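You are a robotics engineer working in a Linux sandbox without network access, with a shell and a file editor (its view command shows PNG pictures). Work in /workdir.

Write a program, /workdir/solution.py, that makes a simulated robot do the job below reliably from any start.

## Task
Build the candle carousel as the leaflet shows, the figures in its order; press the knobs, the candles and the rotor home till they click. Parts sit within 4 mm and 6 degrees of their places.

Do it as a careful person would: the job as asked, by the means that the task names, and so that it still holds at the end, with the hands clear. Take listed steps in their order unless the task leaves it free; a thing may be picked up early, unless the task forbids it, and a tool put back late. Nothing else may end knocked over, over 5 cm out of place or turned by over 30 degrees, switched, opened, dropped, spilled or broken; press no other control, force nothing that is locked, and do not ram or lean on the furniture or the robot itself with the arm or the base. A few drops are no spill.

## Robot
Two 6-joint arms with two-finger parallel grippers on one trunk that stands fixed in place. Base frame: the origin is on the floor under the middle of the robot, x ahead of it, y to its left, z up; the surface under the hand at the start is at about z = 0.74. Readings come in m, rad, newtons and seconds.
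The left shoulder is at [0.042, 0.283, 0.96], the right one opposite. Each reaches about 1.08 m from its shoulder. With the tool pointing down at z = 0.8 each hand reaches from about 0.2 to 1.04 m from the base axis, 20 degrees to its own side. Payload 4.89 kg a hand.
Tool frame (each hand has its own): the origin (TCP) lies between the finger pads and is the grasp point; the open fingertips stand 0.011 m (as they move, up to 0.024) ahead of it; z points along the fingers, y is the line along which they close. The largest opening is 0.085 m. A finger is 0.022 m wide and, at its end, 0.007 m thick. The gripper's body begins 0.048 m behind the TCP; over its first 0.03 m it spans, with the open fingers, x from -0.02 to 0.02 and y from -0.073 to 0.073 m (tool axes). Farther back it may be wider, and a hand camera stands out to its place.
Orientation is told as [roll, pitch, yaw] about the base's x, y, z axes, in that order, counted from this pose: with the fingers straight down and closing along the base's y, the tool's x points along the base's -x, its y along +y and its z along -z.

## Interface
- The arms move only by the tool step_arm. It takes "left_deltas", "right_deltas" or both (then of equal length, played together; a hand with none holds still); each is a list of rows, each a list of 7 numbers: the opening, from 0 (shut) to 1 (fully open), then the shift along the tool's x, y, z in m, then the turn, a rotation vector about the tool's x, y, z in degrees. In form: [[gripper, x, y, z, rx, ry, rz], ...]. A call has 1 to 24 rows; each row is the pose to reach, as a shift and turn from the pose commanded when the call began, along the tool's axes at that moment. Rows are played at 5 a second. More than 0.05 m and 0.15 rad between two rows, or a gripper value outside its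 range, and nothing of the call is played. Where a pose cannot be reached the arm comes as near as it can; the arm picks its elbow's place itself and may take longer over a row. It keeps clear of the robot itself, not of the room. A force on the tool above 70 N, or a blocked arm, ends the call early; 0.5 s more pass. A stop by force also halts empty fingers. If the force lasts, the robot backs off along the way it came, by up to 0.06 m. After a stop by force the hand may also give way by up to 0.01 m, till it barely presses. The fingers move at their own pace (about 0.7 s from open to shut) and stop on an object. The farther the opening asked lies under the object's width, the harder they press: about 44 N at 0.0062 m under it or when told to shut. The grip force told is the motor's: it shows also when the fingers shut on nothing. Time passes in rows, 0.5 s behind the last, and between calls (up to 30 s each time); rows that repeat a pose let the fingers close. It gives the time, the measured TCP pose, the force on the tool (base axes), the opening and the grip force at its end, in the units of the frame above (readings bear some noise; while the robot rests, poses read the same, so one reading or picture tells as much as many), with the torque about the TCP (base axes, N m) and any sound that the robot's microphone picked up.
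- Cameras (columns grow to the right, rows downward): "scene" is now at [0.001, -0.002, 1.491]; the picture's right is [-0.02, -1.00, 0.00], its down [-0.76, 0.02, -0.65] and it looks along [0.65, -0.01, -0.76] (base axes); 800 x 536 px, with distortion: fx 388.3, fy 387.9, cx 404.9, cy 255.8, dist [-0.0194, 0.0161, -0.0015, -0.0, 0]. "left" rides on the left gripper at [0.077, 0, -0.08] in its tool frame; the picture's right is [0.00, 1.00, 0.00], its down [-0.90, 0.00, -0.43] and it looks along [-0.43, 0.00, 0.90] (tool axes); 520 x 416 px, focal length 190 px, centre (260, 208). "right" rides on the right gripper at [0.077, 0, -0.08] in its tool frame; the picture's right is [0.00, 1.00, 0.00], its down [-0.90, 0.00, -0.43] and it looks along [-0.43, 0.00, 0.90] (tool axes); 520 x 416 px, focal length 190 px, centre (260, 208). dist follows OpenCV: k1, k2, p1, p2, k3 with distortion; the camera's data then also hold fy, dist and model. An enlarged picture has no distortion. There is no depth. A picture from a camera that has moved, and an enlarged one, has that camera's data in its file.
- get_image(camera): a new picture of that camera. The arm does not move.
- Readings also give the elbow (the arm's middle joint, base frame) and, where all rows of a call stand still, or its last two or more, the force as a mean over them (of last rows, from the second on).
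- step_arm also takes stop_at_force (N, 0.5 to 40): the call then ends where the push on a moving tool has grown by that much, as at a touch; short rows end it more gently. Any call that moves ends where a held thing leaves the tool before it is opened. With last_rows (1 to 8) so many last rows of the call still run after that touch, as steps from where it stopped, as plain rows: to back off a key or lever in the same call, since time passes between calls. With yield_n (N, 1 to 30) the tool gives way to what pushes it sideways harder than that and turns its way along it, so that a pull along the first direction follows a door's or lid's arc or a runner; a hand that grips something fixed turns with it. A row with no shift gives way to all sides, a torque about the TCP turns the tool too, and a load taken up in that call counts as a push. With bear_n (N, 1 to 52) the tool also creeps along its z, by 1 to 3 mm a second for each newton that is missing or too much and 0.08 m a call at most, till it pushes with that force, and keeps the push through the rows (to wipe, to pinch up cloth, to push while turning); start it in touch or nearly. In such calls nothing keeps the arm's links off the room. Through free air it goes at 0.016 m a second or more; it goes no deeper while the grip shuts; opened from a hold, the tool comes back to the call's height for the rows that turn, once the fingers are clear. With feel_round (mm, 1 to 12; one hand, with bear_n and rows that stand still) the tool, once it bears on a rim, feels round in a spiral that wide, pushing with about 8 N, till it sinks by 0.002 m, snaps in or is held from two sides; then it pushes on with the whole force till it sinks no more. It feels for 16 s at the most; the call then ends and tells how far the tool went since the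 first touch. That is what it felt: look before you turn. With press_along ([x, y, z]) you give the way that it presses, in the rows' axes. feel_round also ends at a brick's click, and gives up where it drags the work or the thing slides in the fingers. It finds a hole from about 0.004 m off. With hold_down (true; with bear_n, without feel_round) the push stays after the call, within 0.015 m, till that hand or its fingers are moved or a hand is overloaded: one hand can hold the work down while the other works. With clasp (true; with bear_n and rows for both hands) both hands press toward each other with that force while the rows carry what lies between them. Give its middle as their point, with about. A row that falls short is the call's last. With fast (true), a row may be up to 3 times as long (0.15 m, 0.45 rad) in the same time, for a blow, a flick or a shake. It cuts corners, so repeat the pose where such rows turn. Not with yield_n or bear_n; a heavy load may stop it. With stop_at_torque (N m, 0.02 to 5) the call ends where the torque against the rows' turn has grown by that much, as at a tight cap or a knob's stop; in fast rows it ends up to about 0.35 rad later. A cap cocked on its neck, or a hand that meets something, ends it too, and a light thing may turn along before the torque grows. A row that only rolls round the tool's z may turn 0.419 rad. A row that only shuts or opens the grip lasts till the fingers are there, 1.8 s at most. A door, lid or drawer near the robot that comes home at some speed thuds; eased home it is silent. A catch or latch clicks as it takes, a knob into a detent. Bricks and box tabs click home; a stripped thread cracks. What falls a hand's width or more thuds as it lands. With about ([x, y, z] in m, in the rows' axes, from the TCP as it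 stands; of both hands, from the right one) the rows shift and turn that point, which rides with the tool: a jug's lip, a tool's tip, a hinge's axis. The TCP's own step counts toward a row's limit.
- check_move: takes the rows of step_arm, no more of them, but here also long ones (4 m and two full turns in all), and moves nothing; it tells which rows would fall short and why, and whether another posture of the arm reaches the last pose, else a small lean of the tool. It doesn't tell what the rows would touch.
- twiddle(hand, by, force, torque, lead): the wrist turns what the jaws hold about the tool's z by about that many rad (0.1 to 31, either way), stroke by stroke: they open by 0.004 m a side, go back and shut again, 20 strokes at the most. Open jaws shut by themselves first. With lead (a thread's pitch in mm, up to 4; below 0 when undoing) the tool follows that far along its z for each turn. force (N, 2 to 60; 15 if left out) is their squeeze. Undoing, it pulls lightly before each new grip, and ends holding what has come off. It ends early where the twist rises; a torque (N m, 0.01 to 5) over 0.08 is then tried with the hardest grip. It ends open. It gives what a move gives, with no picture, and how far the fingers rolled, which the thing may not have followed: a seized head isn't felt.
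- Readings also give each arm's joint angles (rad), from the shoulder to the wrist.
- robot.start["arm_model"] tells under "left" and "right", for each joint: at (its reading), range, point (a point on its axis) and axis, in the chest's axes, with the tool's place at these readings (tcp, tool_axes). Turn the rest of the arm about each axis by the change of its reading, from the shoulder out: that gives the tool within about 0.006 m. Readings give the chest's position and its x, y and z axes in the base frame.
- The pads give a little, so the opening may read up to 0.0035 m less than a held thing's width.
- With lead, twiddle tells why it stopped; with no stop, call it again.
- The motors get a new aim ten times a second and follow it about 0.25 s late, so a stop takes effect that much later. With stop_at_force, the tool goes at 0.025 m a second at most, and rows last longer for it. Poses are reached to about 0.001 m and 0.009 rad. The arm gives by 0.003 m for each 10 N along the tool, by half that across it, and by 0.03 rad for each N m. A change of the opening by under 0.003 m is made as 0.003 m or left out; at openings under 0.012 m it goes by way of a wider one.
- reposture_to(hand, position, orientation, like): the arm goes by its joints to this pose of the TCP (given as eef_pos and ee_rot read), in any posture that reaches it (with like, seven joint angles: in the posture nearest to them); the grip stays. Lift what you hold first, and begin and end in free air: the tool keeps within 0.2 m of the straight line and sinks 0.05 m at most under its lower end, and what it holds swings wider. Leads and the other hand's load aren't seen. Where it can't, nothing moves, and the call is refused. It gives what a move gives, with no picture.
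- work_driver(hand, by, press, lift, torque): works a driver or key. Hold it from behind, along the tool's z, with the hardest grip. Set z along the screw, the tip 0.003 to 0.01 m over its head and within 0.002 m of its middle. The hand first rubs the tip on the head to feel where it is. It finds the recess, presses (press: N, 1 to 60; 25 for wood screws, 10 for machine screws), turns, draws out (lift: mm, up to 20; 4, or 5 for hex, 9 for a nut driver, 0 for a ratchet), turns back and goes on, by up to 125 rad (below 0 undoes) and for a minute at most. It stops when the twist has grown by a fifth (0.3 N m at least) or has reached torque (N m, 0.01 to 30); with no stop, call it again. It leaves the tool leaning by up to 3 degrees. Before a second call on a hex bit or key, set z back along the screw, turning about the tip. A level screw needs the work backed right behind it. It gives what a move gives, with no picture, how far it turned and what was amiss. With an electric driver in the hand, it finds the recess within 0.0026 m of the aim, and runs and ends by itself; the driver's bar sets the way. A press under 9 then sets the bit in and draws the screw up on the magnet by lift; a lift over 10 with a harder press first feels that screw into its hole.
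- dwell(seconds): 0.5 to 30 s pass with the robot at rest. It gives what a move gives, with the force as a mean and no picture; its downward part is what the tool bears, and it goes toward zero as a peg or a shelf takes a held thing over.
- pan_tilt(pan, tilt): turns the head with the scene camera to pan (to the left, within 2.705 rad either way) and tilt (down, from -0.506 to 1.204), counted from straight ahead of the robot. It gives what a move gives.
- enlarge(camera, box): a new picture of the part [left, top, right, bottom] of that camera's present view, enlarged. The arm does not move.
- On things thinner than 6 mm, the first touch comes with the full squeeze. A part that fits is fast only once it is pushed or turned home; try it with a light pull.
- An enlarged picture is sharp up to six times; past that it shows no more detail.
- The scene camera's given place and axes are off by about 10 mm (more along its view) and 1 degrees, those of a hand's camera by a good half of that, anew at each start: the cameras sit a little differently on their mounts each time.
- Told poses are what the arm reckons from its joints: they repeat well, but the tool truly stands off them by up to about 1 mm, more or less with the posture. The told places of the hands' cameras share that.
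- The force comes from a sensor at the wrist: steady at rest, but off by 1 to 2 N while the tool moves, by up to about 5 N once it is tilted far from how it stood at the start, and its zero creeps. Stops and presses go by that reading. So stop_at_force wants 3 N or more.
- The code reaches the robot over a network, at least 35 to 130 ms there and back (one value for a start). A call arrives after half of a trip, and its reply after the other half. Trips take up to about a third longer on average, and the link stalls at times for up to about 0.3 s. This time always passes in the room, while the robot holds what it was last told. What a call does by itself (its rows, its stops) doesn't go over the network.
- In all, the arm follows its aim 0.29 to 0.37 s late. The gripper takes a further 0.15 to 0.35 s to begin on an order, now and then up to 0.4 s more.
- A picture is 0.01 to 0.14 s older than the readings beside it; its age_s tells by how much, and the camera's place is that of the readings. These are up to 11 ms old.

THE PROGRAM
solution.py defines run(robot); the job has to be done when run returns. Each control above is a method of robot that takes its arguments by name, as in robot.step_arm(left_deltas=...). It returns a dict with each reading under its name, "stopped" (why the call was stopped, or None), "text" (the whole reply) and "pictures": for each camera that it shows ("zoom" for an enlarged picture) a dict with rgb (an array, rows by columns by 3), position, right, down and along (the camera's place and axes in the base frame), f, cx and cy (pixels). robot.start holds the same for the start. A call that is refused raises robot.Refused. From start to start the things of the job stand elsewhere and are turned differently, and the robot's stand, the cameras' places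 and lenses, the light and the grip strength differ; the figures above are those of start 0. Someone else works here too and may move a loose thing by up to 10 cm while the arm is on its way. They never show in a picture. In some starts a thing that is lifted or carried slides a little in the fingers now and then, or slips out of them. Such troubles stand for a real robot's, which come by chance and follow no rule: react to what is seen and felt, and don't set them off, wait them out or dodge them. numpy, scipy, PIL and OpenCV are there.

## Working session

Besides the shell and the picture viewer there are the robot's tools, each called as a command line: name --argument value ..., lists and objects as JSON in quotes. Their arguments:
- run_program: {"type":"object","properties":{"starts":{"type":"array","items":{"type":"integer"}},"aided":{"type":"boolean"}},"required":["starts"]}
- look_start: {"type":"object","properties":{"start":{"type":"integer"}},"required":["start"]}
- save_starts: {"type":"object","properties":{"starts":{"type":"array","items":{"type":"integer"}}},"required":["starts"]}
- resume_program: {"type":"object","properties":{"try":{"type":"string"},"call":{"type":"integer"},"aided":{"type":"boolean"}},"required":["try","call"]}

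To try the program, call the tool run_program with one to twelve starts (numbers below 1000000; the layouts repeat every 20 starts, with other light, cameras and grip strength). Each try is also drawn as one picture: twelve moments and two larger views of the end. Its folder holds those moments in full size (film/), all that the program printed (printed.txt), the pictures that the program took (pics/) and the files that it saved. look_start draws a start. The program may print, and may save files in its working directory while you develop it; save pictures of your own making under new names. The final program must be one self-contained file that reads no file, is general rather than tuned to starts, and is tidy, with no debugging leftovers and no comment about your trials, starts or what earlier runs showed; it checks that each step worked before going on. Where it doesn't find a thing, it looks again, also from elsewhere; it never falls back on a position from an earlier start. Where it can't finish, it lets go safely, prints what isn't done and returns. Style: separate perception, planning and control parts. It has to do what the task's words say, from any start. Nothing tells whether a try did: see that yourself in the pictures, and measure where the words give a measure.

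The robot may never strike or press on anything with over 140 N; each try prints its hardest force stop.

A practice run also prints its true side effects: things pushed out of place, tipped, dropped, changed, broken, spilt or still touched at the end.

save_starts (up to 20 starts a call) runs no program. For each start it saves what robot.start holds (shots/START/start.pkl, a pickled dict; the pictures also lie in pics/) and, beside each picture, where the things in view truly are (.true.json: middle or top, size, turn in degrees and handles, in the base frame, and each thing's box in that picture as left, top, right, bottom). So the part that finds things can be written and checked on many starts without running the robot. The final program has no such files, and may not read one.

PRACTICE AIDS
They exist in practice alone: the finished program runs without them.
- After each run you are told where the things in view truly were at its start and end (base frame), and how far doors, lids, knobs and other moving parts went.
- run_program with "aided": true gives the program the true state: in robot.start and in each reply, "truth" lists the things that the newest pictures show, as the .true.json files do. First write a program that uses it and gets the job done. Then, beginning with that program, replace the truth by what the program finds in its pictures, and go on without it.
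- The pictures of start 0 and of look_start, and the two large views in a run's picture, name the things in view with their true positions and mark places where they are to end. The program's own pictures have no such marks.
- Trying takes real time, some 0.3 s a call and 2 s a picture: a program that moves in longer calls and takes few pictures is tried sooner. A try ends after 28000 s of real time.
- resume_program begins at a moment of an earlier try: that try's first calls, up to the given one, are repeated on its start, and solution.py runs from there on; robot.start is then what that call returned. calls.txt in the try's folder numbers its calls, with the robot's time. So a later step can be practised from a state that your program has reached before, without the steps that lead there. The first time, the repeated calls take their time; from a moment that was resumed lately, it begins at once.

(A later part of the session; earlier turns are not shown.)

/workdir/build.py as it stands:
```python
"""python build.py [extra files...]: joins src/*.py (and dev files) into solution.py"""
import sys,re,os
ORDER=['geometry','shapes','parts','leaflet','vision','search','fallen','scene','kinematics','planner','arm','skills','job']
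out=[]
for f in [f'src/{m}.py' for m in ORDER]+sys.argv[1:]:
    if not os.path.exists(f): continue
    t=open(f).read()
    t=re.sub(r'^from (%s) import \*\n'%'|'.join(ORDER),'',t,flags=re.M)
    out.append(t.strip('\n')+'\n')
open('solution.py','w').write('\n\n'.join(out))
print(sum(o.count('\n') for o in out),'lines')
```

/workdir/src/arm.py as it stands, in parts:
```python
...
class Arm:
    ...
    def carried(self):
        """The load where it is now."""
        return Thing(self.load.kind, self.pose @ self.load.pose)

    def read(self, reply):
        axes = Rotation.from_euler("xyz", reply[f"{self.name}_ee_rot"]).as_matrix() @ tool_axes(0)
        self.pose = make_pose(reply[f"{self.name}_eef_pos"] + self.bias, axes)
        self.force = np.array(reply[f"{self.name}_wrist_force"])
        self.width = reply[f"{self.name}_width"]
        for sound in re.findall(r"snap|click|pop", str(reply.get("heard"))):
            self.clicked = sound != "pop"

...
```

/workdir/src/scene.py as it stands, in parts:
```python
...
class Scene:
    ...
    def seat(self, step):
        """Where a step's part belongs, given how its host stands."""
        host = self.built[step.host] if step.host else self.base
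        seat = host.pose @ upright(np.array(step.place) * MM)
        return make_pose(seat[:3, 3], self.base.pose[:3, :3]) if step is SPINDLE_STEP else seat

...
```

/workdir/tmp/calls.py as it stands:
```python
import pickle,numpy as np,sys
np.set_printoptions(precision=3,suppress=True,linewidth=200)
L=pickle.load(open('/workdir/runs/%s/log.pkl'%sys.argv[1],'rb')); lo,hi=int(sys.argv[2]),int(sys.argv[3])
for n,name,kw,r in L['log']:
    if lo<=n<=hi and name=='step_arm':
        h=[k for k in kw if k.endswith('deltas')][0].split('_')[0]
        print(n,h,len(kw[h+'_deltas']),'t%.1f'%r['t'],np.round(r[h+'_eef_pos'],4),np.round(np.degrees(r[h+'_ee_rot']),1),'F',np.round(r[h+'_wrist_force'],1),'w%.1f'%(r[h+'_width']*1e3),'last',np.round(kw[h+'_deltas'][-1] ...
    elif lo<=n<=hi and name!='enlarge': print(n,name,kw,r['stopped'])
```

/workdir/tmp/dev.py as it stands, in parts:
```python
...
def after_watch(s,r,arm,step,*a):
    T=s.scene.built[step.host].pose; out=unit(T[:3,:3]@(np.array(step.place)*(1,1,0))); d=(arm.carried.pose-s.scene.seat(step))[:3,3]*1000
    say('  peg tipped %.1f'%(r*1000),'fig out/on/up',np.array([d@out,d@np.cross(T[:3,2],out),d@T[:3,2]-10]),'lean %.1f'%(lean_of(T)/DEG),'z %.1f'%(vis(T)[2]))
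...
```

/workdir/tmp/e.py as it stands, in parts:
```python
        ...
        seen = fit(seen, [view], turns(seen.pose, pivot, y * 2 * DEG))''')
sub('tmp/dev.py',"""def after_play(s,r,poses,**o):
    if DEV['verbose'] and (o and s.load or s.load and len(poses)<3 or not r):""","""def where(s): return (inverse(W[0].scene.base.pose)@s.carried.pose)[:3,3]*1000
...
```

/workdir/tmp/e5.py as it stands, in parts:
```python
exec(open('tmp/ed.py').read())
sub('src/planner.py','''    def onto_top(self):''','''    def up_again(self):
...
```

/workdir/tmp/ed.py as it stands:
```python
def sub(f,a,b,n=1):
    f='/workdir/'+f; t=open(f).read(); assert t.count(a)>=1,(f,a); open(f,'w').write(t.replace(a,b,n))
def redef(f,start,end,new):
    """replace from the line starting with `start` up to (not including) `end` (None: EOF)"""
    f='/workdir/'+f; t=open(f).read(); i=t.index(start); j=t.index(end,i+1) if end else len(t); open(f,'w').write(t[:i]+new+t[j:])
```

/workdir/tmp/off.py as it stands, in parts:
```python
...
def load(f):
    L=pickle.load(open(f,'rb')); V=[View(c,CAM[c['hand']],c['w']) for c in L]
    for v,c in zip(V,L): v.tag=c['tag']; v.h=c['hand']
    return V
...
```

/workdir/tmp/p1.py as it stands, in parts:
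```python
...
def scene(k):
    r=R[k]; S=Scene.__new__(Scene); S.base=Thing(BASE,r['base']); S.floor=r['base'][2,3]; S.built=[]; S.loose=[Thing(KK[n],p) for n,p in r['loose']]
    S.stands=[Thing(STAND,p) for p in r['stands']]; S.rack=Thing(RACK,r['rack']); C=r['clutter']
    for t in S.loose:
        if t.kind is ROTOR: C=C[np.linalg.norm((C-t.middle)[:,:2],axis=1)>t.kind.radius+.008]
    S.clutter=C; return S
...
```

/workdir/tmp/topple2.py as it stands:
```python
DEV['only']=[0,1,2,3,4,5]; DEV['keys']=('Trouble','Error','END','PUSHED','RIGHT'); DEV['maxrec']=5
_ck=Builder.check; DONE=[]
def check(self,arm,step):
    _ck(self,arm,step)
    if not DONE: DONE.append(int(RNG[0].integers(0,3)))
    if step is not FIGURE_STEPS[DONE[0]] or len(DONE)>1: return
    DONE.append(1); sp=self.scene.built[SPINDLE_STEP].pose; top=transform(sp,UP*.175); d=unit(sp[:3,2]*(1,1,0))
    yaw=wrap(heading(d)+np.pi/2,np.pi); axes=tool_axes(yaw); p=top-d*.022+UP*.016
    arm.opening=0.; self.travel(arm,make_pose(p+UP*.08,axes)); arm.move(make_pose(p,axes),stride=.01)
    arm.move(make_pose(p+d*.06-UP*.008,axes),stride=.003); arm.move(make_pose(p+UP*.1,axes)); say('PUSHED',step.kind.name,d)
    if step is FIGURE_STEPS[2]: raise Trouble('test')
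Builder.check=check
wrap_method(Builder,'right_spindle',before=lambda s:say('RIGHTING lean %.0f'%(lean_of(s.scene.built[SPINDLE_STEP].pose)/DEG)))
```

run_program --starts '[47,28,33,21]'

```text
start 47: the program ran to its end; ended at 307 s after 234 calls; force stops 0; side effects: none; picture: runs/036_start47/film.png
truly, at the start (base frame, m): carousel base middle [0.518, -0.02, 0.756], turned -1.0 degrees; spindle bearing middle [0.597, -0.309, 0.749], turned 121.0 degrees; carousel spindle middle [0.757, -0.238, 0.832], turned 94.0 degrees; carousel turntable middle [0.54, 0.168, 0.752], turned -73.0 degrees; wooden fir middle [0.866, -0.394, 0.766], turned 148.0 degrees; wooden snowman middle [0.634, -0.17, 0.763], turned 145.0 degrees; wooden gnome middle [0.62, -0.359, 0.766], turned -85.0 degrees; carousel post middle [0.752, -0.17, 0.819], turned 94.0 degrees; carousel post middle [0.762, -0.307, 0.819], turned 94.0 degrees; carousel crossbar middle [0.726, -0.062, 0.745], turned 18.0 degrees; post knob middle [0.66, 0.028, 0.749], turned 78.0 degrees; post knob middle [0.621, -0.255, 0.749], turned -63.0 degrees; carousel rotor middle [0.725, 0.227, 0.761], turned 108.0 degrees; carousel candle middle [0.701, -0.173, 0.778], turned 94.0 degrees; carousel candle middle [0.704, -0.219, 0.778], turned 94.0 degrees; carousel candle middle [0.707, -0.265, 0.778], turned 94.0 degrees
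truly, at the end (base frame, m): carousel base middle [0.518, -0.02, 0.756], turned -1.0 degrees; spindle bearing middle [0.519, -0.02, 0.767], turned 121.0 degrees; carousel spindle middle [0.518, -0.028, 0.85], turned 89.0 degrees; carousel turntable middle [0.519, -0.023, 0.797], turned -4.0 degrees; wooden fir middle [0.866, -0.394, 0.766], turned 148.0 degrees; wooden snowman middle [0.634, -0.17, 0.763], turned 145.0 degrees; wooden gnome middle [0.516, -0.061, 0.813], turned -40.0 degrees; carousel post middle [0.752, -0.17, 0.819], turned 94.0 degrees; carousel post middle [0.762, -0.307, 0.819], turned 94.0 degrees; carousel crossbar middle [0.726, -0.062, 0.745], turned 18.0 degrees; post knob middle [0.66, 0.028, 0.749], turned 78.0 degrees; post knob middle [0.621, -0.255, 0.749], turned -63.0 degrees; carousel rotor middle [0.725, 0.227, 0.761], turned 108.0 degrees; carousel candle middle [0.701, -0.173, 0.778], turned 94.0 degrees; carousel candle middle [0.704, -0.219, 0.778], turned 94.0 degrees; carousel candle middle [0.707, -0.265, 0.778], turned 94.0 degrees
AttributeError: 'NoneType' object has no attribute 'kind'
END t=307 open ['snowman', 'fir']

real 387 s, cpu 39, calls 234, pics 99

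start 28: the program ran to its end; ended at 316 s after 223 calls; force stops 0; side effects: none; picture: runs/036_start28/film.png
truly, at the start (base frame, m): carousel base middle [0.585, -0.07, 0.756], turned 90.0 degrees; spindle bearing middle [0.683, 0.102, 0.749], turned 135.0 degrees; carousel spindle middle [0.465, 0.17, 0.832], turned -88.0 degrees; carousel turntable middle [0.848, -0.163, 0.752], turned -61.0 degrees; wooden fir middle [0.589, 0.249, 0.766], turned 102.0 degrees; wooden snowman middle [0.711, 0.178, 0.763], turned -55.0 degrees; wooden gnome middle [0.355, 0.226, 0.766], turned 54.0 degrees; carousel post middle [0.468, 0.101, 0.819], turned -88.0 degrees; carousel post middle [0.462, 0.239, 0.819], turned -88.0 degrees; carousel crossbar middle [0.436, -0.029, 0.745], turned 101.0 degrees; post knob middle [0.74, -0.14, 0.749], turned -142.0 degrees; post knob middle [0.796, -0.02, 0.749], turned -124.0 degrees; carousel rotor middle [0.601, -0.298, 0.761], turned 179.0 degrees; carousel candle middle [0.52, 0.103, 0.778], turned -88.0 degrees; carousel candle middle [0.518, 0.149, 0.778], turned -88.0 degrees; carousel candle middle [0.516, 0.195, 0.778], turned -88.0 degrees
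truly, at the end (base frame, m): carousel base middle [0.585, -0.07, 0.756], turned 90.0 degrees; spindle bearing middle [0.585, -0.071, 0.767], turned 134.0 degrees; carousel spindle middle [0.577, -0.072, 0.85], turned -90.0 degrees; carousel turntable middle [0.582, -0.071, 0.797], turned -95.0 degrees; wooden fir middle [0.589, 0.249, 0.766], turned 102.0 degrees; wooden snowman middle [0.711, 0.178, 0.763], turned -55.0 degrees; wooden gnome middle [0.543, -0.068, 0.813], turned 176.0 degrees; carousel post middle [0.468, 0.101, 0.819], turned -88.0 degrees; carousel post middle [0.462, 0.239, 0.819], turned -88.0 degrees; carousel crossbar middle [0.436, -0.029, 0.745], turned 101.0 degrees; post knob middle [0.74, -0.14, 0.749], turned -142.0 degrees; post knob middle [0.796, -0.02, 0.749], turned -124.0 degrees; carousel rotor middle [0.601, -0.298, 0.761], turned 179.0 degrees; carousel candle middle [0.52, 0.103, 0.778], turned -88.0 degrees; carousel candle middle [0.518, 0.149, 0.778], turned -88.0 degrees; carousel candle middle [0.516, 0.195, 0.778], turned -88.0 degrees
AttributeError: 'NoneType' object has no attribute 'kind'
END t=316 open ['snowman', 'fir']

real 395 s, cpu 40, calls 223, pics 94

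start 33: the program ran to its end; ended at 311 s after 225 calls; force stops 0; side effects: none; picture: runs/036_start33/film.png
truly, at the start (base frame, m): carousel base middle [0.663, 0.076, 0.756], turned -89.0 degrees; spindle bearing middle [0.502, -0.182, 0.749], turned -169.0 degrees; carousel spindle middle [0.784, -0.142, 0.832], turned 94.0 degrees; carousel turntable middle [0.458, 0.242, 0.752], turned 127.0 degrees; wooden fir middle [0.598, -0.167, 0.766], turned -119.0 degrees; wooden snowman middle [0.774, -0.271, 0.763], turned 129.0 degrees; wooden gnome middle [0.917, -0.257, 0.766], turned 73.0 degrees; carousel post middle [0.78, -0.073, 0.819], turned 94.0 degrees; carousel post middle [0.789, -0.211, 0.819], turned 94.0 degrees; carousel crossbar middle [0.493, -0.014, 0.745], turned 76.0 degrees; post knob middle [0.923, -0.203, 0.749], turned 144.0 degrees; post knob middle [0.596, -0.106, 0.749], turned 115.0 degrees; carousel rotor middle [0.706, 0.35, 0.761], turned 91.0 degrees; carousel candle middle [0.728, -0.077, 0.778], turned 94.0 degrees; carousel candle middle [0.731, -0.123, 0.778], turned 94.0 degrees; carousel candle middle [0.734, -0.169, 0.778], turned 94.0 degrees
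truly, at the end (base frame, m): carousel base middle [0.663, 0.076, 0.756], turned -89.0 degrees; spindle bearing middle [0.663, 0.076, 0.767], turned -169.0 degrees; carousel spindle middle [0.656, 0.074, 0.85], turned 90.0 degrees; carousel turntable middle [0.661, 0.075, 0.796], turned 154.0 degrees; wooden fir middle [0.598, -0.167, 0.766], turned -119.0 degrees; wooden snowman middle [0.774, -0.271, 0.763], turned 129.0 degrees; wooden gnome middle [0.623, 0.072, 0.813], turned -2.0 degrees; carousel post middle [0.78, -0.073, 0.819], turned 94.0 degrees; carousel post middle [0.789, -0.211, 0.819], turned 94.0 degrees; carousel crossbar middle [0.493, -0.014, 0.745], turned 76.0 degrees; post knob middle [0.923, -0.203, 0.749], turned 144.0 degrees; post knob middle [0.596, -0.106, 0.749], turned 115.0 degrees; carousel rotor middle [0.706, 0.35, 0.761], turned 91.0 degrees; carousel candle middle [0.728, -0.077, 0.778], turned 94.0 degrees; carousel candle middle [0.731, -0.123, 0.778], turned 94.0 degrees; carousel candle middle [0.734, -0.169, 0.778], turned 94.0 degrees
AttributeError: 'NoneType' object has no attribute 'kind'
END t=311 open ['snowman', 'fir']

real 393 s, cpu 39, calls 225, pics 94

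start 21: the program ran to its end; ended at 337 s after 226 calls; force stops 0; side effects: none; picture: runs/036_start21/film.png
truly, at the start (base frame, m): carousel base middle [0.423, 0.051, 0.756], turned 122.0 degrees; spindle bearing middle [0.652, -0.296, 0.749], turned -140.0 degrees; carousel spindle middle [0.672, -0.148, 0.832], turned 92.0 degrees; carousel turntable middle [0.489, 0.288, 0.752], turned -157.0 degrees; wooden fir middle [0.409, -0.14, 0.766], turned -166.0 degrees; wooden snowman middle [0.55, -0.278, 0.763], turned 140.0 degrees; wooden gnome middle [0.546, -0.177, 0.766], turned 55.0 degrees; carousel post middle [0.669, -0.079, 0.819], turned 92.0 degrees; carousel post middle [0.675, -0.217, 0.819], turned 92.0 degrees; carousel crossbar middle [0.684, 0.107, 0.745], turned -109.0 degrees; post knob middle [0.867, -0.204, 0.749], turned 33.0 degrees; post knob middle [0.776, -0.166, 0.749], turned 1.0 degrees; carousel rotor middle [0.672, 0.306, 0.761], turned 101.0 degrees; carousel candle middle [0.617, -0.081, 0.778], turned 92.0 degrees; carousel candle middle [0.619, -0.127, 0.778], turned 92.0 degrees; carousel candle middle [0.621, -0.173, 0.778], turned 92.0 degrees
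truly, at the end (base frame, m): carousel base middle [0.423, 0.051, 0.756], turned 122.0 degrees; carousel spindle middle [0.418, 0.047, 0.85], turned 92.0 degrees; carousel turntable middle [0.422, 0.049, 0.797], turned -177.0 degrees; wooden snowman middle [0.55, -0.278, 0.763], turned 140.0 degrees; wooden gnome middle [0.39, 0.028, 0.813], turned 57.0 degrees; carousel post middle [0.669, -0.079, 0.819], turned 92.0 degrees; carousel post middle [0.675, -0.217, 0.819], turned 92.0 degrees; carousel crossbar middle [0.684, 0.107, 0.745], turned -109.0 degrees; post knob middle [0.867, -0.204, 0.749], turned 33.0 degrees; post knob middle [0.776, -0.166, 0.749], turned 1.0 degrees; carousel rotor middle [0.672, 0.306, 0.761], turned 101.0 degrees; carousel candle middle [0.617, -0.081, 0.778], turned 92.0 degrees; carousel candle middle [0.619, -0.127, 0.778], turned 92.0 degrees; carousel candle middle [0.621, -0.173, 0.778], turned 92.0 degrees; carousel candle middle [0.623, -0.219, 0.778], turned 92.0 degrees; parts block middle [0.646, -0.149, 0.75], turned -88.0 degrees
AttributeError: 'NoneType' object has no attribute 'kind'
END t=337 open ['snowman', 'fir']

real 408 s, cpu 47, calls 226, pics 93
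```

```bash
cd /workdir && python - <<'E'
exec(open('tmp/ed.py').read())
sub('tmp/dev.py',"d=(arm.carried.pose-s.scene.seat(step))[:3,3]*1000","d=((arm.carried.pose if arm.load else s.scene.seat(step))-s.scene.seat(step))[:3,3]*1000")
E
python build.py tmp/dev.py tmp/topple2.py
```

```text
2994 lines
```

run_program --starts '[47,28,33,21]'

```text
start 47: the program ran to its end; ended at 529 s after 391 calls; force stops 0; side effects: none; picture: runs/037_start47/film.png
truly, at the start (base frame, m): carousel base middle [0.518, -0.02, 0.756], turned -1.0 degrees; spindle bearing middle [0.597, -0.309, 0.749], turned 121.0 degrees; carousel spindle middle [0.757, -0.238, 0.832], turned 94.0 degrees; carousel turntable middle [0.54, 0.168, 0.752], turned -73.0 degrees; wooden fir middle [0.866, -0.394, 0.766], turned 148.0 degrees; wooden snowman middle [0.634, -0.17, 0.763], turned 145.0 degrees; wooden gnome middle [0.62, -0.359, 0.766], turned -85.0 degrees; carousel post middle [0.752, -0.17, 0.819], turned 94.0 degrees; carousel post middle [0.762, -0.307, 0.819], turned 94.0 degrees; carousel crossbar middle [0.726, -0.062, 0.745], turned 18.0 degrees; post knob middle [0.66, 0.028, 0.749], turned 78.0 degrees; post knob middle [0.621, -0.255, 0.749], turned -63.0 degrees; carousel rotor middle [0.725, 0.227, 0.761], turned 108.0 degrees; carousel candle middle [0.701, -0.173, 0.778], turned 94.0 degrees; carousel candle middle [0.704, -0.219, 0.778], turned 94.0 degrees; carousel candle middle [0.707, -0.265, 0.778], turned 94.0 degrees
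truly, at the end (base frame, m): carousel base middle [0.518, -0.02, 0.756], turned -1.0 degrees; spindle bearing middle [0.518, -0.02, 0.767], turned 129.0 degrees; carousel spindle middle [0.513, -0.018, 0.85], turned 94.0 degrees; carousel turntable middle [0.516, -0.02, 0.796], turned -59.0 degrees; wooden fir middle [0.547, -0.037, 0.82], turned 27.0 degrees; wooden snowman middle [0.514, 0.017, 0.813], turned 71.0 degrees; wooden gnome middle [0.483, -0.038, 0.815], turned -83.0 degrees; carousel post middle [0.752, -0.17, 0.819], turned 94.0 degrees; carousel post middle [0.762, -0.307, 0.819], turned 94.0 degrees; carousel crossbar middle [0.726, -0.062, 0.745], turned 18.0 degrees; post knob middle [0.66, 0.028, 0.749], turned 78.0 degrees; post knob middle [0.621, -0.255, 0.749], turned -63.0 degrees; carousel rotor middle [0.725, 0.227, 0.761], turned 108.0 degrees; carousel candle middle [0.701, -0.173, 0.778], turned 94.0 degrees; carousel candle middle [0.704, -0.219, 0.778], turned 94.0 degrees; carousel candle middle [0.707, -0.265, 0.778], turned 94.0 degrees
Trouble: the turntable is not where it was.
[237] RIGHTING lean 35
END t=529 open []

real 646 s, cpu 56, calls 391, pics 170

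start 28: the program ran to its end; ended at 545 s after 389 calls; force stops 0; side effects: none; picture: runs/037_start28/film.png
truly, at the start (base frame, m): carousel base middle [0.585, -0.07, 0.756], turned 90.0 degrees; spindle bearing middle [0.683, 0.102, 0.749], turned 135.0 degrees; carousel spindle middle [0.465, 0.17, 0.832], turned -88.0 degrees; carousel turntable middle [0.848, -0.163, 0.752], turned -61.0 degrees; wooden fir middle [0.589, 0.249, 0.766], turned 102.0 degrees; wooden snowman middle [0.711, 0.178, 0.763], turned -55.0 degrees; wooden gnome middle [0.355, 0.226, 0.766], turned 54.0 degrees; carousel post middle [0.468, 0.101, 0.819], turned -88.0 degrees; carousel post middle [0.462, 0.239, 0.819], turned -88.0 degrees; carousel crossbar middle [0.436, -0.029, 0.745], turned 101.0 degrees; post knob middle [0.74, -0.14, 0.749], turned -142.0 degrees; post knob middle [0.796, -0.02, 0.749], turned -124.0 degrees; carousel rotor middle [0.601, -0.298, 0.761], turned 179.0 degrees; carousel candle middle [0.52, 0.103, 0.778], turned -88.0 degrees; carousel candle middle [0.518, 0.149, 0.778], turned -88.0 degrees; carousel candle middle [0.516, 0.195, 0.778], turned -88.0 degrees
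truly, at the end (base frame, m): carousel base middle [0.585, -0.07, 0.756], turned 90.0 degrees; spindle bearing middle [0.584, -0.07, 0.767], turned 131.0 degrees; carousel spindle middle [0.579, -0.065, 0.85], turned -93.0 degrees; carousel turntable middle [0.582, -0.069, 0.796], turned -94.0 degrees; wooden fir middle [0.597, -0.1, 0.82], turned 72.0 degrees; wooden snowman middle [0.601, -0.038, 0.814], turned -9.0 degrees; wooden gnome middle [0.544, -0.065, 0.814], turned 176.0 degrees; carousel post middle [0.468, 0.101, 0.819], turned -88.0 degrees; carousel post middle [0.462, 0.239, 0.819], turned -88.0 degrees; carousel crossbar middle [0.436, -0.029, 0.745], turned 101.0 degrees; post knob middle [0.74, -0.14, 0.749], turned -142.0 degrees; post knob middle [0.796, -0.02, 0.749], turned -124.0 degrees; carousel rotor middle [0.601, -0.298, 0.761], turned 179.0 degrees; carousel candle middle [0.52, 0.103, 0.778], turned -88.0 degrees; carousel candle middle [0.518, 0.149, 0.778], turned -88.0 degrees; carousel candle middle [0.516, 0.195, 0.778], turned -88.0 degrees
Trouble: the turntable is not where it was.
[238] RIGHTING lean 35
END t=545 open []

real 654 s, cpu 59, calls 389, pics 166

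start 33: the program ran to its end; ended at 645 s after 460 calls; force stops 0; side effects: none; picture: runs/037_start33/film.png
truly, at the start (base frame, m): carousel base middle [0.663, 0.076, 0.756], turned -89.0 degrees; spindle bearing middle [0.502, -0.182, 0.749], turned -169.0 degrees; carousel spindle middle [0.784, -0.142, 0.832], turned 94.0 degrees; carousel turntable middle [0.458, 0.242, 0.752], turned 127.0 degrees; wooden fir middle [0.598, -0.167, 0.766], turned -119.0 degrees; wooden snowman middle [0.774, -0.271, 0.763], turned 129.0 degrees; wooden gnome middle [0.917, -0.257, 0.766], turned 73.0 degrees; carousel post middle [0.78, -0.073, 0.819], turned 94.0 degrees; carousel post middle [0.789, -0.211, 0.819], turned 94.0 degrees; carousel crossbar middle [0.493, -0.014, 0.745], turned 76.0 degrees; post knob middle [0.923, -0.203, 0.749], turned 144.0 degrees; post knob middle [0.596, -0.106, 0.749], turned 115.0 degrees; carousel rotor middle [0.706, 0.35, 0.761], turned 91.0 degrees; carousel candle middle [0.728, -0.077, 0.778], turned 94.0 degrees; carousel candle middle [0.731, -0.123, 0.778], turned 94.0 degrees; carousel candle middle [0.734, -0.169, 0.778], turned 94.0 degrees
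truly, at the end (base frame, m): carousel base middle [0.663, 0.076, 0.756], turned -89.0 degrees; spindle bearing middle [0.662, 0.076, 0.767], turned -175.0 degrees; carousel spindle middle [0.659, 0.081, 0.85], turned 98.0 degrees; carousel turntable middle [0.661, 0.078, 0.796], turned 147.0 degrees; wooden fir middle [0.676, 0.047, 0.82], turned 47.0 degrees; wooden snowman middle [0.68, 0.109, 0.813], turned 113.0 degrees; wooden gnome middle [0.623, 0.081, 0.815], turned 0.0 degrees; carousel post middle [0.78, -0.073, 0.819], turned 94.0 degrees; carousel post middle [0.789, -0.211, 0.819], turned 94.0 degrees; carousel crossbar middle [0.493, -0.014, 0.745], turned 76.0 degrees; post knob middle [0.923, -0.203, 0.749], turned 144.0 degrees; post knob middle [0.596, -0.106, 0.749], turned 115.0 degrees; carousel rotor middle [0.706, 0.35, 0.761], turned 91.0 degrees; carousel candle middle [0.728, -0.077, 0.778], turned 94.0 degrees; carousel candle middle [0.731, -0.123, 0.778], turned 94.0 degrees; carousel candle middle [0.734, -0.169, 0.778], turned 94.0 degrees
[261] PUSHED gnome [-1.  0.  0.]
Trouble: the turntable is not where it was put.
[316] RIGHTING lean 35
END t=645 open []

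real 752 s, cpu 68, calls 460, pics 192

start 21: the program ran to its end; ended at 627 s after 417 calls; force stops 0; side effects: none; picture: runs/037_start21/film.png
truly, at the start (base frame, m): carousel base middle [0.423, 0.051, 0.756], turned 122.0 degrees; spindle bearing middle [0.652, -0.296, 0.749], turned -140.0 degrees; carousel spindle middle [0.672, -0.148, 0.832], turned 92.0 degrees; carousel turntable middle [0.489, 0.288, 0.752], turned -157.0 degrees; wooden fir middle [0.409, -0.14, 0.766], turned -166.0 degrees; wooden snowman middle [0.55, -0.278, 0.763], turned 140.0 degrees; wooden gnome middle [0.546, -0.177, 0.766], turned 55.0 degrees; carousel post middle [0.669, -0.079, 0.819], turned 92.0 degrees; carousel post middle [0.675, -0.217, 0.819], turned 92.0 degrees; carousel crossbar middle [0.684, 0.107, 0.745], turned -109.0 degrees; post knob middle [0.867, -0.204, 0.749], turned 33.0 degrees; post knob middle [0.776, -0.166, 0.749], turned 1.0 degrees; carousel rotor middle [0.672, 0.306, 0.761], turned 101.0 degrees; carousel candle middle [0.617, -0.081, 0.778], turned 92.0 degrees; carousel candle middle [0.619, -0.127, 0.778], turned 92.0 degrees; carousel candle middle [0.621, -0.173, 0.778], turned 92.0 degrees
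truly, at the end (base frame, m): carousel base middle [0.423, 0.051, 0.756], turned 122.0 degrees; carousel spindle middle [0.418, 0.049, 0.85], turned 87.0 degrees; carousel turntable middle [0.421, 0.05, 0.796], turned -176.0 degrees; wooden fir middle [0.452, 0.033, 0.819], turned -164.0 degrees; wooden snowman middle [0.417, 0.086, 0.815], turned 112.0 degrees; wooden gnome middle [0.389, 0.029, 0.815], turned 73.0 degrees; carousel post middle [0.669, -0.079, 0.819], turned 92.0 degrees; carousel post middle [0.675, -0.217, 0.819], turned 92.0 degrees; carousel crossbar middle [0.684, 0.107, 0.745], turned -109.0 degrees; post knob middle [0.867, -0.204, 0.749], turned 33.0 degrees; post knob middle [0.776, -0.166, 0.749], turned 1.0 degrees; carousel rotor middle [0.672, 0.306, 0.761], turned 101.0 degrees; carousel candle middle [0.617, -0.081, 0.778], turned 92.0 degrees; carousel candle middle [0.619, -0.127, 0.778], turned 92.0 degrees; carousel candle middle [0.621, -0.173, 0.778], turned 92.0 degrees; carousel candle middle [0.623, -0.219, 0.778], turned 92.0 degrees
[233] PUSHED gnome [-0.9 -0.4  0. ]
Trouble: the spindle is not where it was put.
[270] RIGHTING lean 36
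END t=627 open []

real 766 s, cpu 74, calls 417, pics 175
```

```bash
cd /workdir && for k in 47 28; do grep -v "fit#" runs/037_start$k/full.txt | sed -n '/STEP 3/,/STEP 4/p' | cut -c1-150; done; python tmp/calls.py 037_start47 214 236 | cut -c1-200
```

```text
[167] STEP 3 gnome 
[167]  plan gnome right pick 30/35/0 place 29/35/-1 cost 1.2 
[188]   peg tipped -0.2 fig out/on/up [-0.1  0.3 13.6] lean 0.8 z 45.4
[190]   peg tipped -0.1 fig out/on/up [1.4 0.4 4.8] lean 0.8 z 45.1
[192]   peg tipped -0.4 fig out/on/up [ 1.3 -0.8  2.5] lean 0.9 z 45.1
[195]   sink True F [ 1.6  1.  -1.4] part [-31.2 -17.1  62.2]
[196]   peg tipped -0.5 fig out/on/up [ 1.8 -0.3  1.5] lean 0.9 z 45.2
[197]   sink True F [ 1.3  0.8 -1.2] part [-31.3 -16.8  61.1]
[198]   peg tipped -0.0 fig out/on/up [ 1.5 -0.9  0.2] lean 0.7 z 44.9
[199]   sink True F [ 1.5  1.  -1.4] part [-31.2 -16.9  60.2]
[200]   peg tipped -1.2 fig out/on/up [0.2 0.4 0.5] lean 3.0 z 44.9
[201]   sink True F [ 1.8  0.8 -1. ] part [-31.1 -16.8  59. ]
[202]   peg tipped -1.8 fig out/on/up [ 0.3  0.3 -0.4] lean 3.5 z 45.1
[203]   sink True F [ 1.7  0.8 -1.2] part [-31.2 -16.8  57.1]
[204]   peg tipped -1.9 fig out/on/up [ 0.4  0.1 -2.2] lean 3.8 z 45.2
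[205]   sink True F [ 1.7  0.9 -0.9] part [-31.  -16.9  56. ]
[206]   peg tipped -1.3 fig out/on/up [-0.   0.4 -3.7] lean 3.0 z 45.0
[207]   sink True F [ 1.4  0.8 -0.7] part [-31.2 -16.9  54.9]
[208]   peg tipped -1.9 fig out/on/up [ 0.6  0.3 -4.4] lean 3.7 z 45.2
[209]   sink True F [ 1.5  0.6 -0.9] part [-31.5 -17.2  54.1]
[210]   peg tipped -1.4 fig out/on/up [ 0.6  0.  -5.5] lean 3.1 z 45.0
[211]   sink True F [ 1.4  0.7 -0.6] part [-31.2 -17.   52.8]
[212]   peg tipped -1.9 fig out/on/up [ 0.5 -0.1 -6.1] lean 3.7 z 44.8
[213]   sink True F [ 1.7  0.9 -1.1] part [-31.3 -16.8  51. ]
[214]   peg tipped -1.8 fig out/on/up [ 0.6 -0.5 -8. ] lean 3.6 z 44.9
[215]   sink True F [ 1.5  0.9 -1.1] part [-31.1 -16.8  50. ]
[216]   peg tipped -2.6 fig out/on/up [-0.1 -0.6 -8.3] lean 4.4 z 44.9
[217]   sink True F [ 1.4  0.7 -0.1] part [-31.3 -17.   49.2]
[218]   peg tipped -3.2 fig out/on/up [ 0.4 -0.9 -8.4] lean 5.2 z 44.9
[220]   peg tipped -3.9 fig out/on/up [ 0.5 -0.7 -8.6] lean 6.3 z 45.0
Trouble: the turntable is not where it was.
[237]   home gnome [-0.5  0.3  2.5  0.7  1.9 -0. ]
[237] RIGHTING lean 35
[259]   home gnome [-0.7  0.4  0.2  0.3  0.6 -0. ]
[259]  recovered; loose:  []
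[259] STEP 4 snowman 
[173] STEP 3 gnome 
[173]  plan gnome left pick -135/25/0 place -15/29/-1 cost 1.2 
[193]   peg tipped -2.5 fig out/on/up [ 0.2  0.2 14.8] lean 4.3 z 45.8
[195]   peg tipped -2.6 fig out/on/up [1.  0.3 6.3] lean 4.5 z 45.7
[197]   peg tipped -2.4 fig out/on/up [ 1.4 -0.1  2.8] lean 4.1 z 45.5
[200]   sink True F [0.3 2.3 0.5] part [ 4.  39.1 60.6]
[201]   peg tipped -2.9 fig out/on/up [ 1.8 -0.3  1.9] lean 5.0 z 45.8
[202]   sink True F [0.6 2.4 0. ] part [ 3.7 38.8 58.9]
[203]   peg tipped -2.7 fig out/on/up [ 1.3  0.2 -0. ] lean 4.6 z 45.7
[204]   sink True F [0.2 2.2 0.2] part [ 3.8 38.1 58.1]
[205]   peg tipped -2.7 fig out/on/up [ 0.7  0.  -0.9] lean 4.6 z 45.8
[206]   sink True F [0.2 2.3 0.4] part [ 3.8 38.1 56.8]
[207]   peg tipped -2.9 fig out/on/up [ 0.5 -0.1 -2. ] lean 4.8 z 45.7
[208]   sink True F [0.1 2.2 0.2] part [ 3.9 37.9 55.7]
[209]   peg tipped -2.9 fig out/on/up [ 0.2 -0.  -2.7] lean 4.9 z 45.4
[210]   sink True F [-0.1  2.   0.3] part [ 3.9 38.1 54.6]
[211]   peg tipped -3.0 fig out/on/up [ 0.6  0.1 -3.8] lean 5.1 z 45.5
[212]   sink True F [0.2 2.2 0.6] part [ 3.8 38.2 52.8]
[213]   peg tipped -3.5 fig out/on/up [ 0.5  0.5 -5.1] lean 5.9 z 45.5
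[214]   sink True F [-0.2  2.   0.6] part [ 3.8 38.  51.6]
[215]   peg tipped -3.6 fig out/on/up [ 0.1  0.1 -6.2] lean 5.9 z 45.4
[216]   sink True F [0.3 2.1 0.9] part [ 3.  38.1 50.8]
[217]   peg tipped -3.6 fig out/on/up [ 0.1  0.4 -6.9] lean 5.9 z 45.3
[218]   sink True F [0.3 2.  0.6] part [ 2.7 38.1 49.6]
[219]   peg tipped -3.6 fig out/on/up [ 0.2  0.8 -8.2] lean 5.9 z 45.4
[220]   sink True F [0.3 2.1 0.8] part [ 2.7 38.  48.5]
[221]   peg tipped -3.7 fig out/on/up [ 0.4  0.3 -9.3] lean 6.0 z 45.5
[223]   peg tipped -4.1 fig out/on/up [-0.7 -0.2 -8.9] lean 6.6 z 45.5
Trouble: the turntable is not where it was.
[238]   home gnome [-0.6  0.5  0.9  0.6  0.4  0. ]
[238] RIGHTING lean 35
[259]   home gnome [-0.6  0.3  0.3  0.3  0.4  0. ]
[259]  recovered; loose:  []
[259] STEP 4 snowman 
215 right 1 t291.4 [ 0.479 -0.04   0.819] [ -1.1 -35.1  29.5] F [ 1.5  0.9 -1.1] w23.0 last [0.    0.001 0.    0.001 0.    0.    0.   ] 
217 right 1 t292.5 [ 0.479 -0.04   0.818] [ -1.1 -35.2  29.5] F [ 1.4  0.7 -0.1] w23.0 last [0.    0.001 0.    0.001 0.    0.    0.   ] 
219 right 3 t293.9 [ 0.48  -0.041  0.817] [  0.5 -34.7  28.5] F [ 0.3 -0.2  0.8] w23.0 last [ 0.    -0.    -0.001  0.001 -0.889  0.617  0.517] 
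221 right 1 t294.9 [ 0.48  -0.041  0.817] [  0.5 -34.7  28.5] F [0.4 0.  0.7] w23.0 last [ 0. -0.  0. -0.  0.  0.  0.] 
222 right 1 t296.1 [ 0.48  -0.041  0.817] [  0.5 -34.6  28.5] F [ 1.4  0.9 -1.4] w29.5 last [0.353 0.    0.    0.    0.    0.    0.   ] 
223 right 4 t297.6 [ 0.481 -0.041  0.847] [  0.5 -34.6  28.5] F [ 1.6  0.7 -1.8] w29.5 last [ 0.353 -0.017  0.    -0.025  0.     0.     0.   ] 
225 right 24 t303.3 [ 0.48  -0.041  0.964] [  0.5 -34.6  28.5] F [ 1.4  1.1 -1.9] w29.5 last [ 0.353 -0.067  0.001 -0.097  0.     0.     0.   ] 
226 right 3 t304.6 [ 0.48  -0.041  0.979] [  0.5 -34.6  28.5] F [ 1.6  0.9 -1.8] w29.5 last [ 0.353 -0.008  0.    -0.012  0.     0.     0.   ] 
227 right 1 t306.4 [ 0.48  -0.041  0.979] [  0.5 -34.6  28.5] F [ 1.5  0.9 -1.7] w85.3 last [1. 0. 0. 0. 0. 0. 0.] 
228 right 21 t311.4 [0.503 0.02  1.018] [ -0.1 -25.  -69.8] F [ 0.  -1.8  0.6] w85.3 last [ 1.    -0.063  0.042 -0.004 49.374  6.835 85.718] 
230 right 16 t315.4 [ 0.433 -0.004  1.002] [ -0.2 -40.3 -10. ] F [ 2.1 -0.3 -0.8] w85.3 last [  1.      0.008  -0.075   0.015 -32.319 -13.62  -50.691] 
232 right 16 t319.3 [ 0.471 -0.075  1.009] [ -0.1 -35.2  49.9] F [ 0.9  1.7 -1.8] w85.3 last [  1.     -0.043  -0.063   0.027 -36.61    4.58  -47.602] 
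234 right 16 t323.3 [ 0.533 -0.059  1.018] [ -0.2 -25.1 110. ] F [-0.8  0.1 -1. ] w85.3 last [  1.     -0.048  -0.037   0.022 -30.094   9.095 -52.035] 
236 right 24 t328.9 [ 0.69  -0.02   0.968] [ 0. 20.  0.] F [-1.9 -0.9  0.9] w85.3 last [  1.      0.036  -0.161   0.038   4.884  30.081 111.932] 
```

```bash
cd /workdir && cat > tmp/c4.py <<'E'
import glob,re
for d in sorted(glob.glob('runs/0[23][0-9]_start*/full.txt')):
    t=open(d).read(); row=[]
    for m in re.finditer(r'STEP (3) \w+(.*?)(?=STEP|\Z)',t,re.S):
        seg=m.group(2); p=re.findall(r'peg tipped (\S+) fig out/on/up \[([^\]]*)\] lean (\S+)',seg)
        p=[x for x in p if float(x[1].split()[2])!=-10]
        if len(p)>3 and float(p[-1][1].split()[2])<-5:
            pl=re.findall(r'place (\S+)',seg)[-1]
            row.append('%s | %s | up %s %s on %s %s'%(pl,' '.join(x[2] for x in p[-4:]),p[-2][1].split()[2],p[-1][1].split()[2],p[-1][1].split()[1],'TROUBLE' if 'Trouble' in seg.split('peg tipped')[-1] else ''))
    if row: print(d[5:-9],*row)
E
python tmp/c4.py
```

```text
023_start22 37/36/4 | 4.2 4.1 4.2 4.2 | up -7.4 -8.5 on -1.2 
023_start24 -63/28/-0 | 5.9 6.1 6.0 5.7 | up -7. -9. on 0.1 
023_start25 1/27/-0 | 2.9 2.9 2.9 3.3 | up -7.4 -8.4 on 0.2 
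023_start28 -60/25/-0 | 0.7 0.7 0.7 0.8 | up -8. -8.9 on -0.3 TROUBLE
025_start25 -15/27/-2 | 3.4 3.1 3.1 5.1 | up -8.5 -9.4 on 0.3 
025_start29 -4/32/-1 | 3.2 3.3 2.9 4.7 | up -8.6 -9.6 on -0.2 
026_start25 1/35/0 | 2.7 2.8 4.6 4.7 | up -8.8 -8.8 on 0.6 
026_start27 -91/27/3 | 5.0 5.0 5.1 5.7 | up -8.9 -9.1 on -0.9 
026_start28 -105/26/3 | 4.1 3.9 3.8 5.2 | up -9. -9.2 on -0.4 
027_start25 0/29/-1 | 5.1 5.2 5.0 5.1 | up -8.6 -9.7 on 0.5  0/37/0 | 3.6 3.8 3.8 3.8 | up -9.1 -9.1 on 0. 
027_start29 -4/35/-1 | 1.4 1.5 1.6 5.1 | up -8.5 -9.3 on 0.5 
030_start34 25/35/1 | 0.5 0.7 0.4 4.7 | up -8.4 -10.2 on 0.4 
030_start35 22/35/-0 | 0.9 1.0 1.8 5.3 | up -9.5 -9.1 on 0.2 
030_start36 26/35/-0 | 1.2 1.4 0.6 5.0 | up -9.3 -9.2 on 0.6 
030_start37 60/32/-1 | 2.2 2.2 2.3 5.9 | up -9. -9. on -2. 
030_start38 -0/35/-1 | 5.1 5.0 4.9 5.3 | up -8.7 -9.1 on 0.6 
030_start39 -14/36/-1 | 4.7 4.2 5.0 6.9 | up -8.8 -8.3 on -0.7 
031_start34 10/35/1 | 1.3 1.8 2.0 1.0 | up -7.2 -9. on 0.3 
031_start37 75/32/1 | 2.4 2.5 2.5 6.0 | up -8.8 -9. on -2.9 
031_start40 16/27/2 | 5.2 5.1 4.8 5.1 | up -9.7 -9.7 on -0.3 
031_start41 33/32/-2 | 3.7 3.5 3.8 6.4 | up -8.8 -8.2 on 3.5 
031_start50 -16/27/-2 | 5.2 5.1 5.0 5.5 | up -8.6 -8.9 on 0.9 
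031_start51 21/36/2 | 3.9 4.3 4.5 6.0 | up -9.2 -8.8 on 0.1 
031_start52 -4/34/-2 | 2.0 2.0 2.1 4.9 | up -8.6 -9.7 on -5. 
031_start53 1/25/-1 | 3.4 3.0 3.3 4.8 | up -8.9 -9.1 on -0.2 
033_start41 47/34/1 | 1.2 1.1 1.2 7.1 | up -8.4 -8.9 on 0.1 
033_start42 37/34/-1 | 2.4 2.3 2.4 6.6 | up -9. -8.7 on 1. 
033_start43 8/35/-1 | 0.9 1.0 0.9 4.9 | up -8.9 -9.2 on 0. 
033_start44 -79/26/0 | 4.3 4.4 5.0 5.9 | up -8.9 -8.4 on 0.3 
033_start45 0/36/-1 | 4.3 4.2 5.4 6.6 | up -9.4 -8.8 on 0.1 
033_start46 46/35/-0 | 2.1 2.1 2.8 3.9 | up -9.4 -9.6 on -0.5 
033_start47 74/38/-0 | 5.9 5.5 5.9 5.1 | up -9.2 -9. on 2. TROUBLE
033_start48 15/34/0 | 5.7 5.4 6.9 5.7 | up -9.3 -8.6 on 5.7 
033_start49 -4/35/-0 | 5.5 5.6 5.6 5.3 | up -8.6 -8.6 on -0.5 
034_start47 29/35/-2 | 2.7 2.8 2.7 6.8 | up -8.8 -8.4 on 2.8 
035_start47 29/34/-1 | 3.1 3.0 3.0 6.0 | up -8.5 -8.7 on -0.4 
036_start21 32/34/-0 | 0.9 1.8 1.8 6.1 | up -8.5 -8.6 on 0.3 
036_start28 -15/27/2 | 4.5 4.3 3.9 4.8 | up -9.7 -9.5 on -0.3 
036_start33 16/26/3 | 3.1 3.7 4.0 6.6 | up -9.4 -8.9 on -0.8 
036_start47 89/35/0 | 5.2 5.2 5.1 5.9 | up -8.5 -8.8 on 3.2 
037_start21 32/35/-0 | 1.7 1.8 1.7 5.3 | up -9. -9.4 on -1. 
037_start28 -15/29/-1 | 5.9 5.9 6.0 6.6 | up -9.3 -8.9 on -0.2 TROUBLE
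037_start33 1/35/-1 | 5.2 5.4 5.5 5.4 | up -8.5 -8.7 on -0.5 
037_start47 29/35/-1 | 3.6 4.4 5.2 6.3 | up -8.4 -8.6 on -0.7 TROUBLE
```

```bash
cd /workdir && cat > tmp/c5.py <<'E'
import glob,re,pickle,numpy as np,sys
np.set_printoptions(precision=1,suppress=True)
for d in sorted(glob.glob('runs/%s_start*/full.txt'%sys.argv[1])):
    t=open(d).read()
    try: L=pickle.load(open(d.replace('full.txt','log.pkl'),'rb'))['log']
    except Exception: continue
    row=[]
    for m in re.finditer(r'STEP ([345]) \w+(.*?)(?=STEP|\Z)',t,re.S):
        seg=m.group(2); p=re.findall(r'\[(\d+)\]   peg tipped (\S+) fig out/on/up \[([^\]]*)\] lean (\S+)',seg)
        p=[x for x in p if float(x[2].split()[2])!=-10]
        if len(p)>3 and float(p[-1][2].split()[2])<-5:
            n=int(p[-1][0]); C=[e for e in L if e[0]>n and e[1]=='step_arm'][:2]
            h=[k for k in C[0][2] if k.endswith('deltas')][0].split('_')[0]
            dF=np.subtract(C[0][3][h+'_wrist_force'],C[1][3][h+'_wrist_force']); dp=np.subtract(C[1][3][h+'_eef_pos'],C[0][3][h+'_eef_pos'])*1e3
            row.append('%s: lean %s Fz %.1f Fh %.1f dz %.1f %s'%(m.group(1),p[-1][3],dF[2],np.hypot(*dF[:2]),dp[2],'TROUBLE' if 'Trouble' in seg[seg.index('[%d]   peg t'%n):] else ''))
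    if row: print(d[5:-9],' | '.join(row))
E
python tmp/c5.py "03[0-9]"
```

```text
030_start34 3: lean 4.7 Fz 0.0 Fh 0.0 dz 0.0  | 4: lean 5.4 Fz -0.4 Fh 0.1 dz 0.0  | 5: lean 6.4 Fz 2.5 Fh 0.5 dz -1.0 TROUBLE
030_start35 3: lean 5.3 Fz -0.1 Fh 0.1 dz 0.0  | 4: lean 6.1 Fz 0.3 Fh 0.1 dz 0.1  | 5: lean 4.3 Fz 0.3 Fh 0.5 dz 0.2 
030_start36 3: lean 5.0 Fz 0.3 Fh 0.3 dz 0.0  | 4: lean 6.3 Fz 0.1 Fh 0.1 dz -0.1  | 5: lean 5.8 Fz 1.0 Fh 0.4 dz 0.0 TROUBLE | 5: lean 2.1 Fz -0.1 Fh 0.5 dz 0.0 
030_start37 3: lean 5.9 Fz 0.2 Fh 0.2 dz 0.0  | 4: lean 5.7 Fz 0.2 Fh 0.3 dz 0.0 
030_start38 3: lean 5.3 Fz 0.1 Fh 0.2 dz 0.0  | 4: lean 4.9 Fz 0.7 Fh 0.1 dz 0.2  | 5: lean 3.8 Fz 0.5 Fh 0.4 dz 0.8 
030_start39 3: lean 6.9 Fz 0.3 Fh 0.3 dz 0.0  | 4: lean 5.0 Fz 0.2 Fh 0.3 dz 0.0  | 5: lean 4.5 Fz -0.1 Fh 0.2 dz 0.0 
031_start34 3: lean 1.0 Fz -0.1 Fh 0.4 dz 0.1  | 4: lean 5.6 Fz -0.1 Fh 0.2 dz -0.1  | 5: lean 2.9 Fz 0.1 Fh 0.1 dz 0.0 
031_start37 3: lean 6.0 Fz 0.0 Fh 0.0 dz 0.0  | 4: lean 5.5 Fz -0.2 Fh 0.3 dz 0.0  | 5: lean 4.3 Fz 0.1 Fh 0.1 dz 0.0 
031_start40 3: lean 5.1 Fz 0.2 Fh 0.2 dz 0.0  | 4: lean 5.0 Fz 0.1 Fh 0.2 dz 0.0  | 5: lean 3.9 Fz -0.1 Fh 0.4 dz 0.0 
031_start41 3: lean 6.4 Fz 0.1 Fh 0.3 dz 0.0  | 4: lean 5.0 Fz -0.3 Fh 0.1 dz 0.0  | 5: lean 4.6 Fz -0.2 Fh 0.2 dz 0.0 
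031_start50 3: lean 5.5 Fz 0.0 Fh 0.1 dz 0.0  | 4: lean 5.1 Fz 0.2 Fh 0.4 dz 1.4  | 5: lean 4.3 Fz -0.2 Fh 0.3 dz 0.0 
031_start51 3: lean 6.0 Fz 0.0 Fh 0.2 dz 0.0  | 4: lean 6.8 Fz -0.3 Fh 0.4 dz 0.0  | 5: lean 4.2 Fz 0.0 Fh 0.2 dz 0.0 
031_start52 3: lean 4.9 Fz -0.1 Fh 0.2 dz 0.0  | 4: lean 5.9 Fz -0.4 Fh 0.1 dz 0.0  | 5: lean 4.0 Fz 0.1 Fh 0.2 dz 0.0 
031_start53 3: lean 4.8 Fz -0.4 Fh 0.2 dz 0.0  | 4: lean 4.8 Fz -0.2 Fh 0.6 dz 0.0  | 5: lean 3.8 Fz 0.1 Fh 0.1 dz 0.0 
033_start41 3: lean 7.1 Fz 0.0 Fh 0.3 dz 0.0  | 4: lean 7.4 Fz 0.4 Fh 0.1 dz 0.0  | 5: lean 3.8 Fz 0.1 Fh 0.5 dz 0.1 
033_start42 3: lean 6.6 Fz 0.6 Fh 0.1 dz 0.0  | 4: lean 5.3 Fz 0.1 Fh 0.2 dz 0.0  | 5: lean 5.2 Fz 0.9 Fh 0.3 dz 0.0 
033_start43 3: lean 4.9 Fz 0.0 Fh 0.5 dz 0.0  | 4: lean 6.1 Fz 0.0 Fh 0.4 dz 0.0  | 5: lean 4.9 Fz 0.5 Fh 0.4 dz 0.1 
033_start44 3: lean 5.9 Fz -0.4 Fh 0.5 dz -0.1 
033_start45 3: lean 6.6 Fz 0.4 Fh 0.3 dz 0.0  | 4: lean 5.4 Fz -0.1 Fh 0.3 dz 0.0  | 5: lean 2.4 Fz -0.1 Fh 0.2 dz 0.0 
033_start46 3: lean 3.9 Fz 0.1 Fh 0.3 dz 0.0  | 4: lean 5.0 Fz 0.0 Fh 0.4 dz 0.0 TROUBLE | 5: lean 3.1 Fz 0.3 Fh 0.4 dz 0.0 
033_start47 3: lean 5.1 Fz -0.1 Fh 0.4 dz 0.0 TROUBLE
033_start48 3: lean 5.7 Fz 0.1 Fh 0.1 dz 0.0  | 4: lean 6.0 Fz 0.3 Fh 0.3 dz 0.0  | 5: lean 3.7 Fz -0.1 Fh 0.2 dz 0.0 
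033_start49 3: lean 5.3 Fz 0.1 Fh 0.6 dz 0.0  | 4: lean 5.0 Fz -0.1 Fh 0.4 dz 0.0  | 5: lean 3.2 Fz -0.1 Fh 0.1 dz 0.0 
034_start47 3: lean 6.8 Fz 0.0 Fh 0.4 dz 0.0 
035_start47 3: lean 6.0 Fz -0.2 Fh 0.3 dz 0.1 
036_start21 3: lean 6.1 Fz 0.0 Fh 0.5 dz 0.0 
036_start28 3: lean 4.8 Fz 0.2 Fh 0.3 dz 0.1 
036_start33 3: lean 6.6 Fz 0.1 Fh 0.4 dz -0.1 
036_start47 3: lean 5.9 Fz 0.2 Fh 0.3 dz 0.0 
037_start21 3: lean 5.3 Fz 0.0 Fh 0.2 dz 0.0  | 4: lean 6.6 Fz 0.4 Fh 0.1 dz 0.0  | 5: lean 3.6 Fz -0.1 Fh 0.1 dz 0.0 
037_start28 3: lean 6.6 Fz -0.4 Fh 0.4 dz 0.1 TROUBLE | 4: lean 5.8 Fz 0.1 Fh 0.2 dz 0.0  | 5: lean 4.4 Fz -0.5 Fh 0.3 dz 0.0 
037_start33 3: lean 5.4 Fz 0.1 Fh 0.4 dz 0.0  | 4: lean 6.2 Fz 0.2 Fh 0.6 dz 0.0  | 5: lean 3.9 Fz -0.1 Fh 0.1 dz 0.1 
037_start47 3: lean 6.3 Fz 2.1 Fh 1.3 dz 0.1 TROUBLE | 4: lean 6.1 Fz 3.9 Fh 2.5 dz 0.2  | 5: lean 4.4 Fz 0.0 Fh 0.3 dz 0.0 
```

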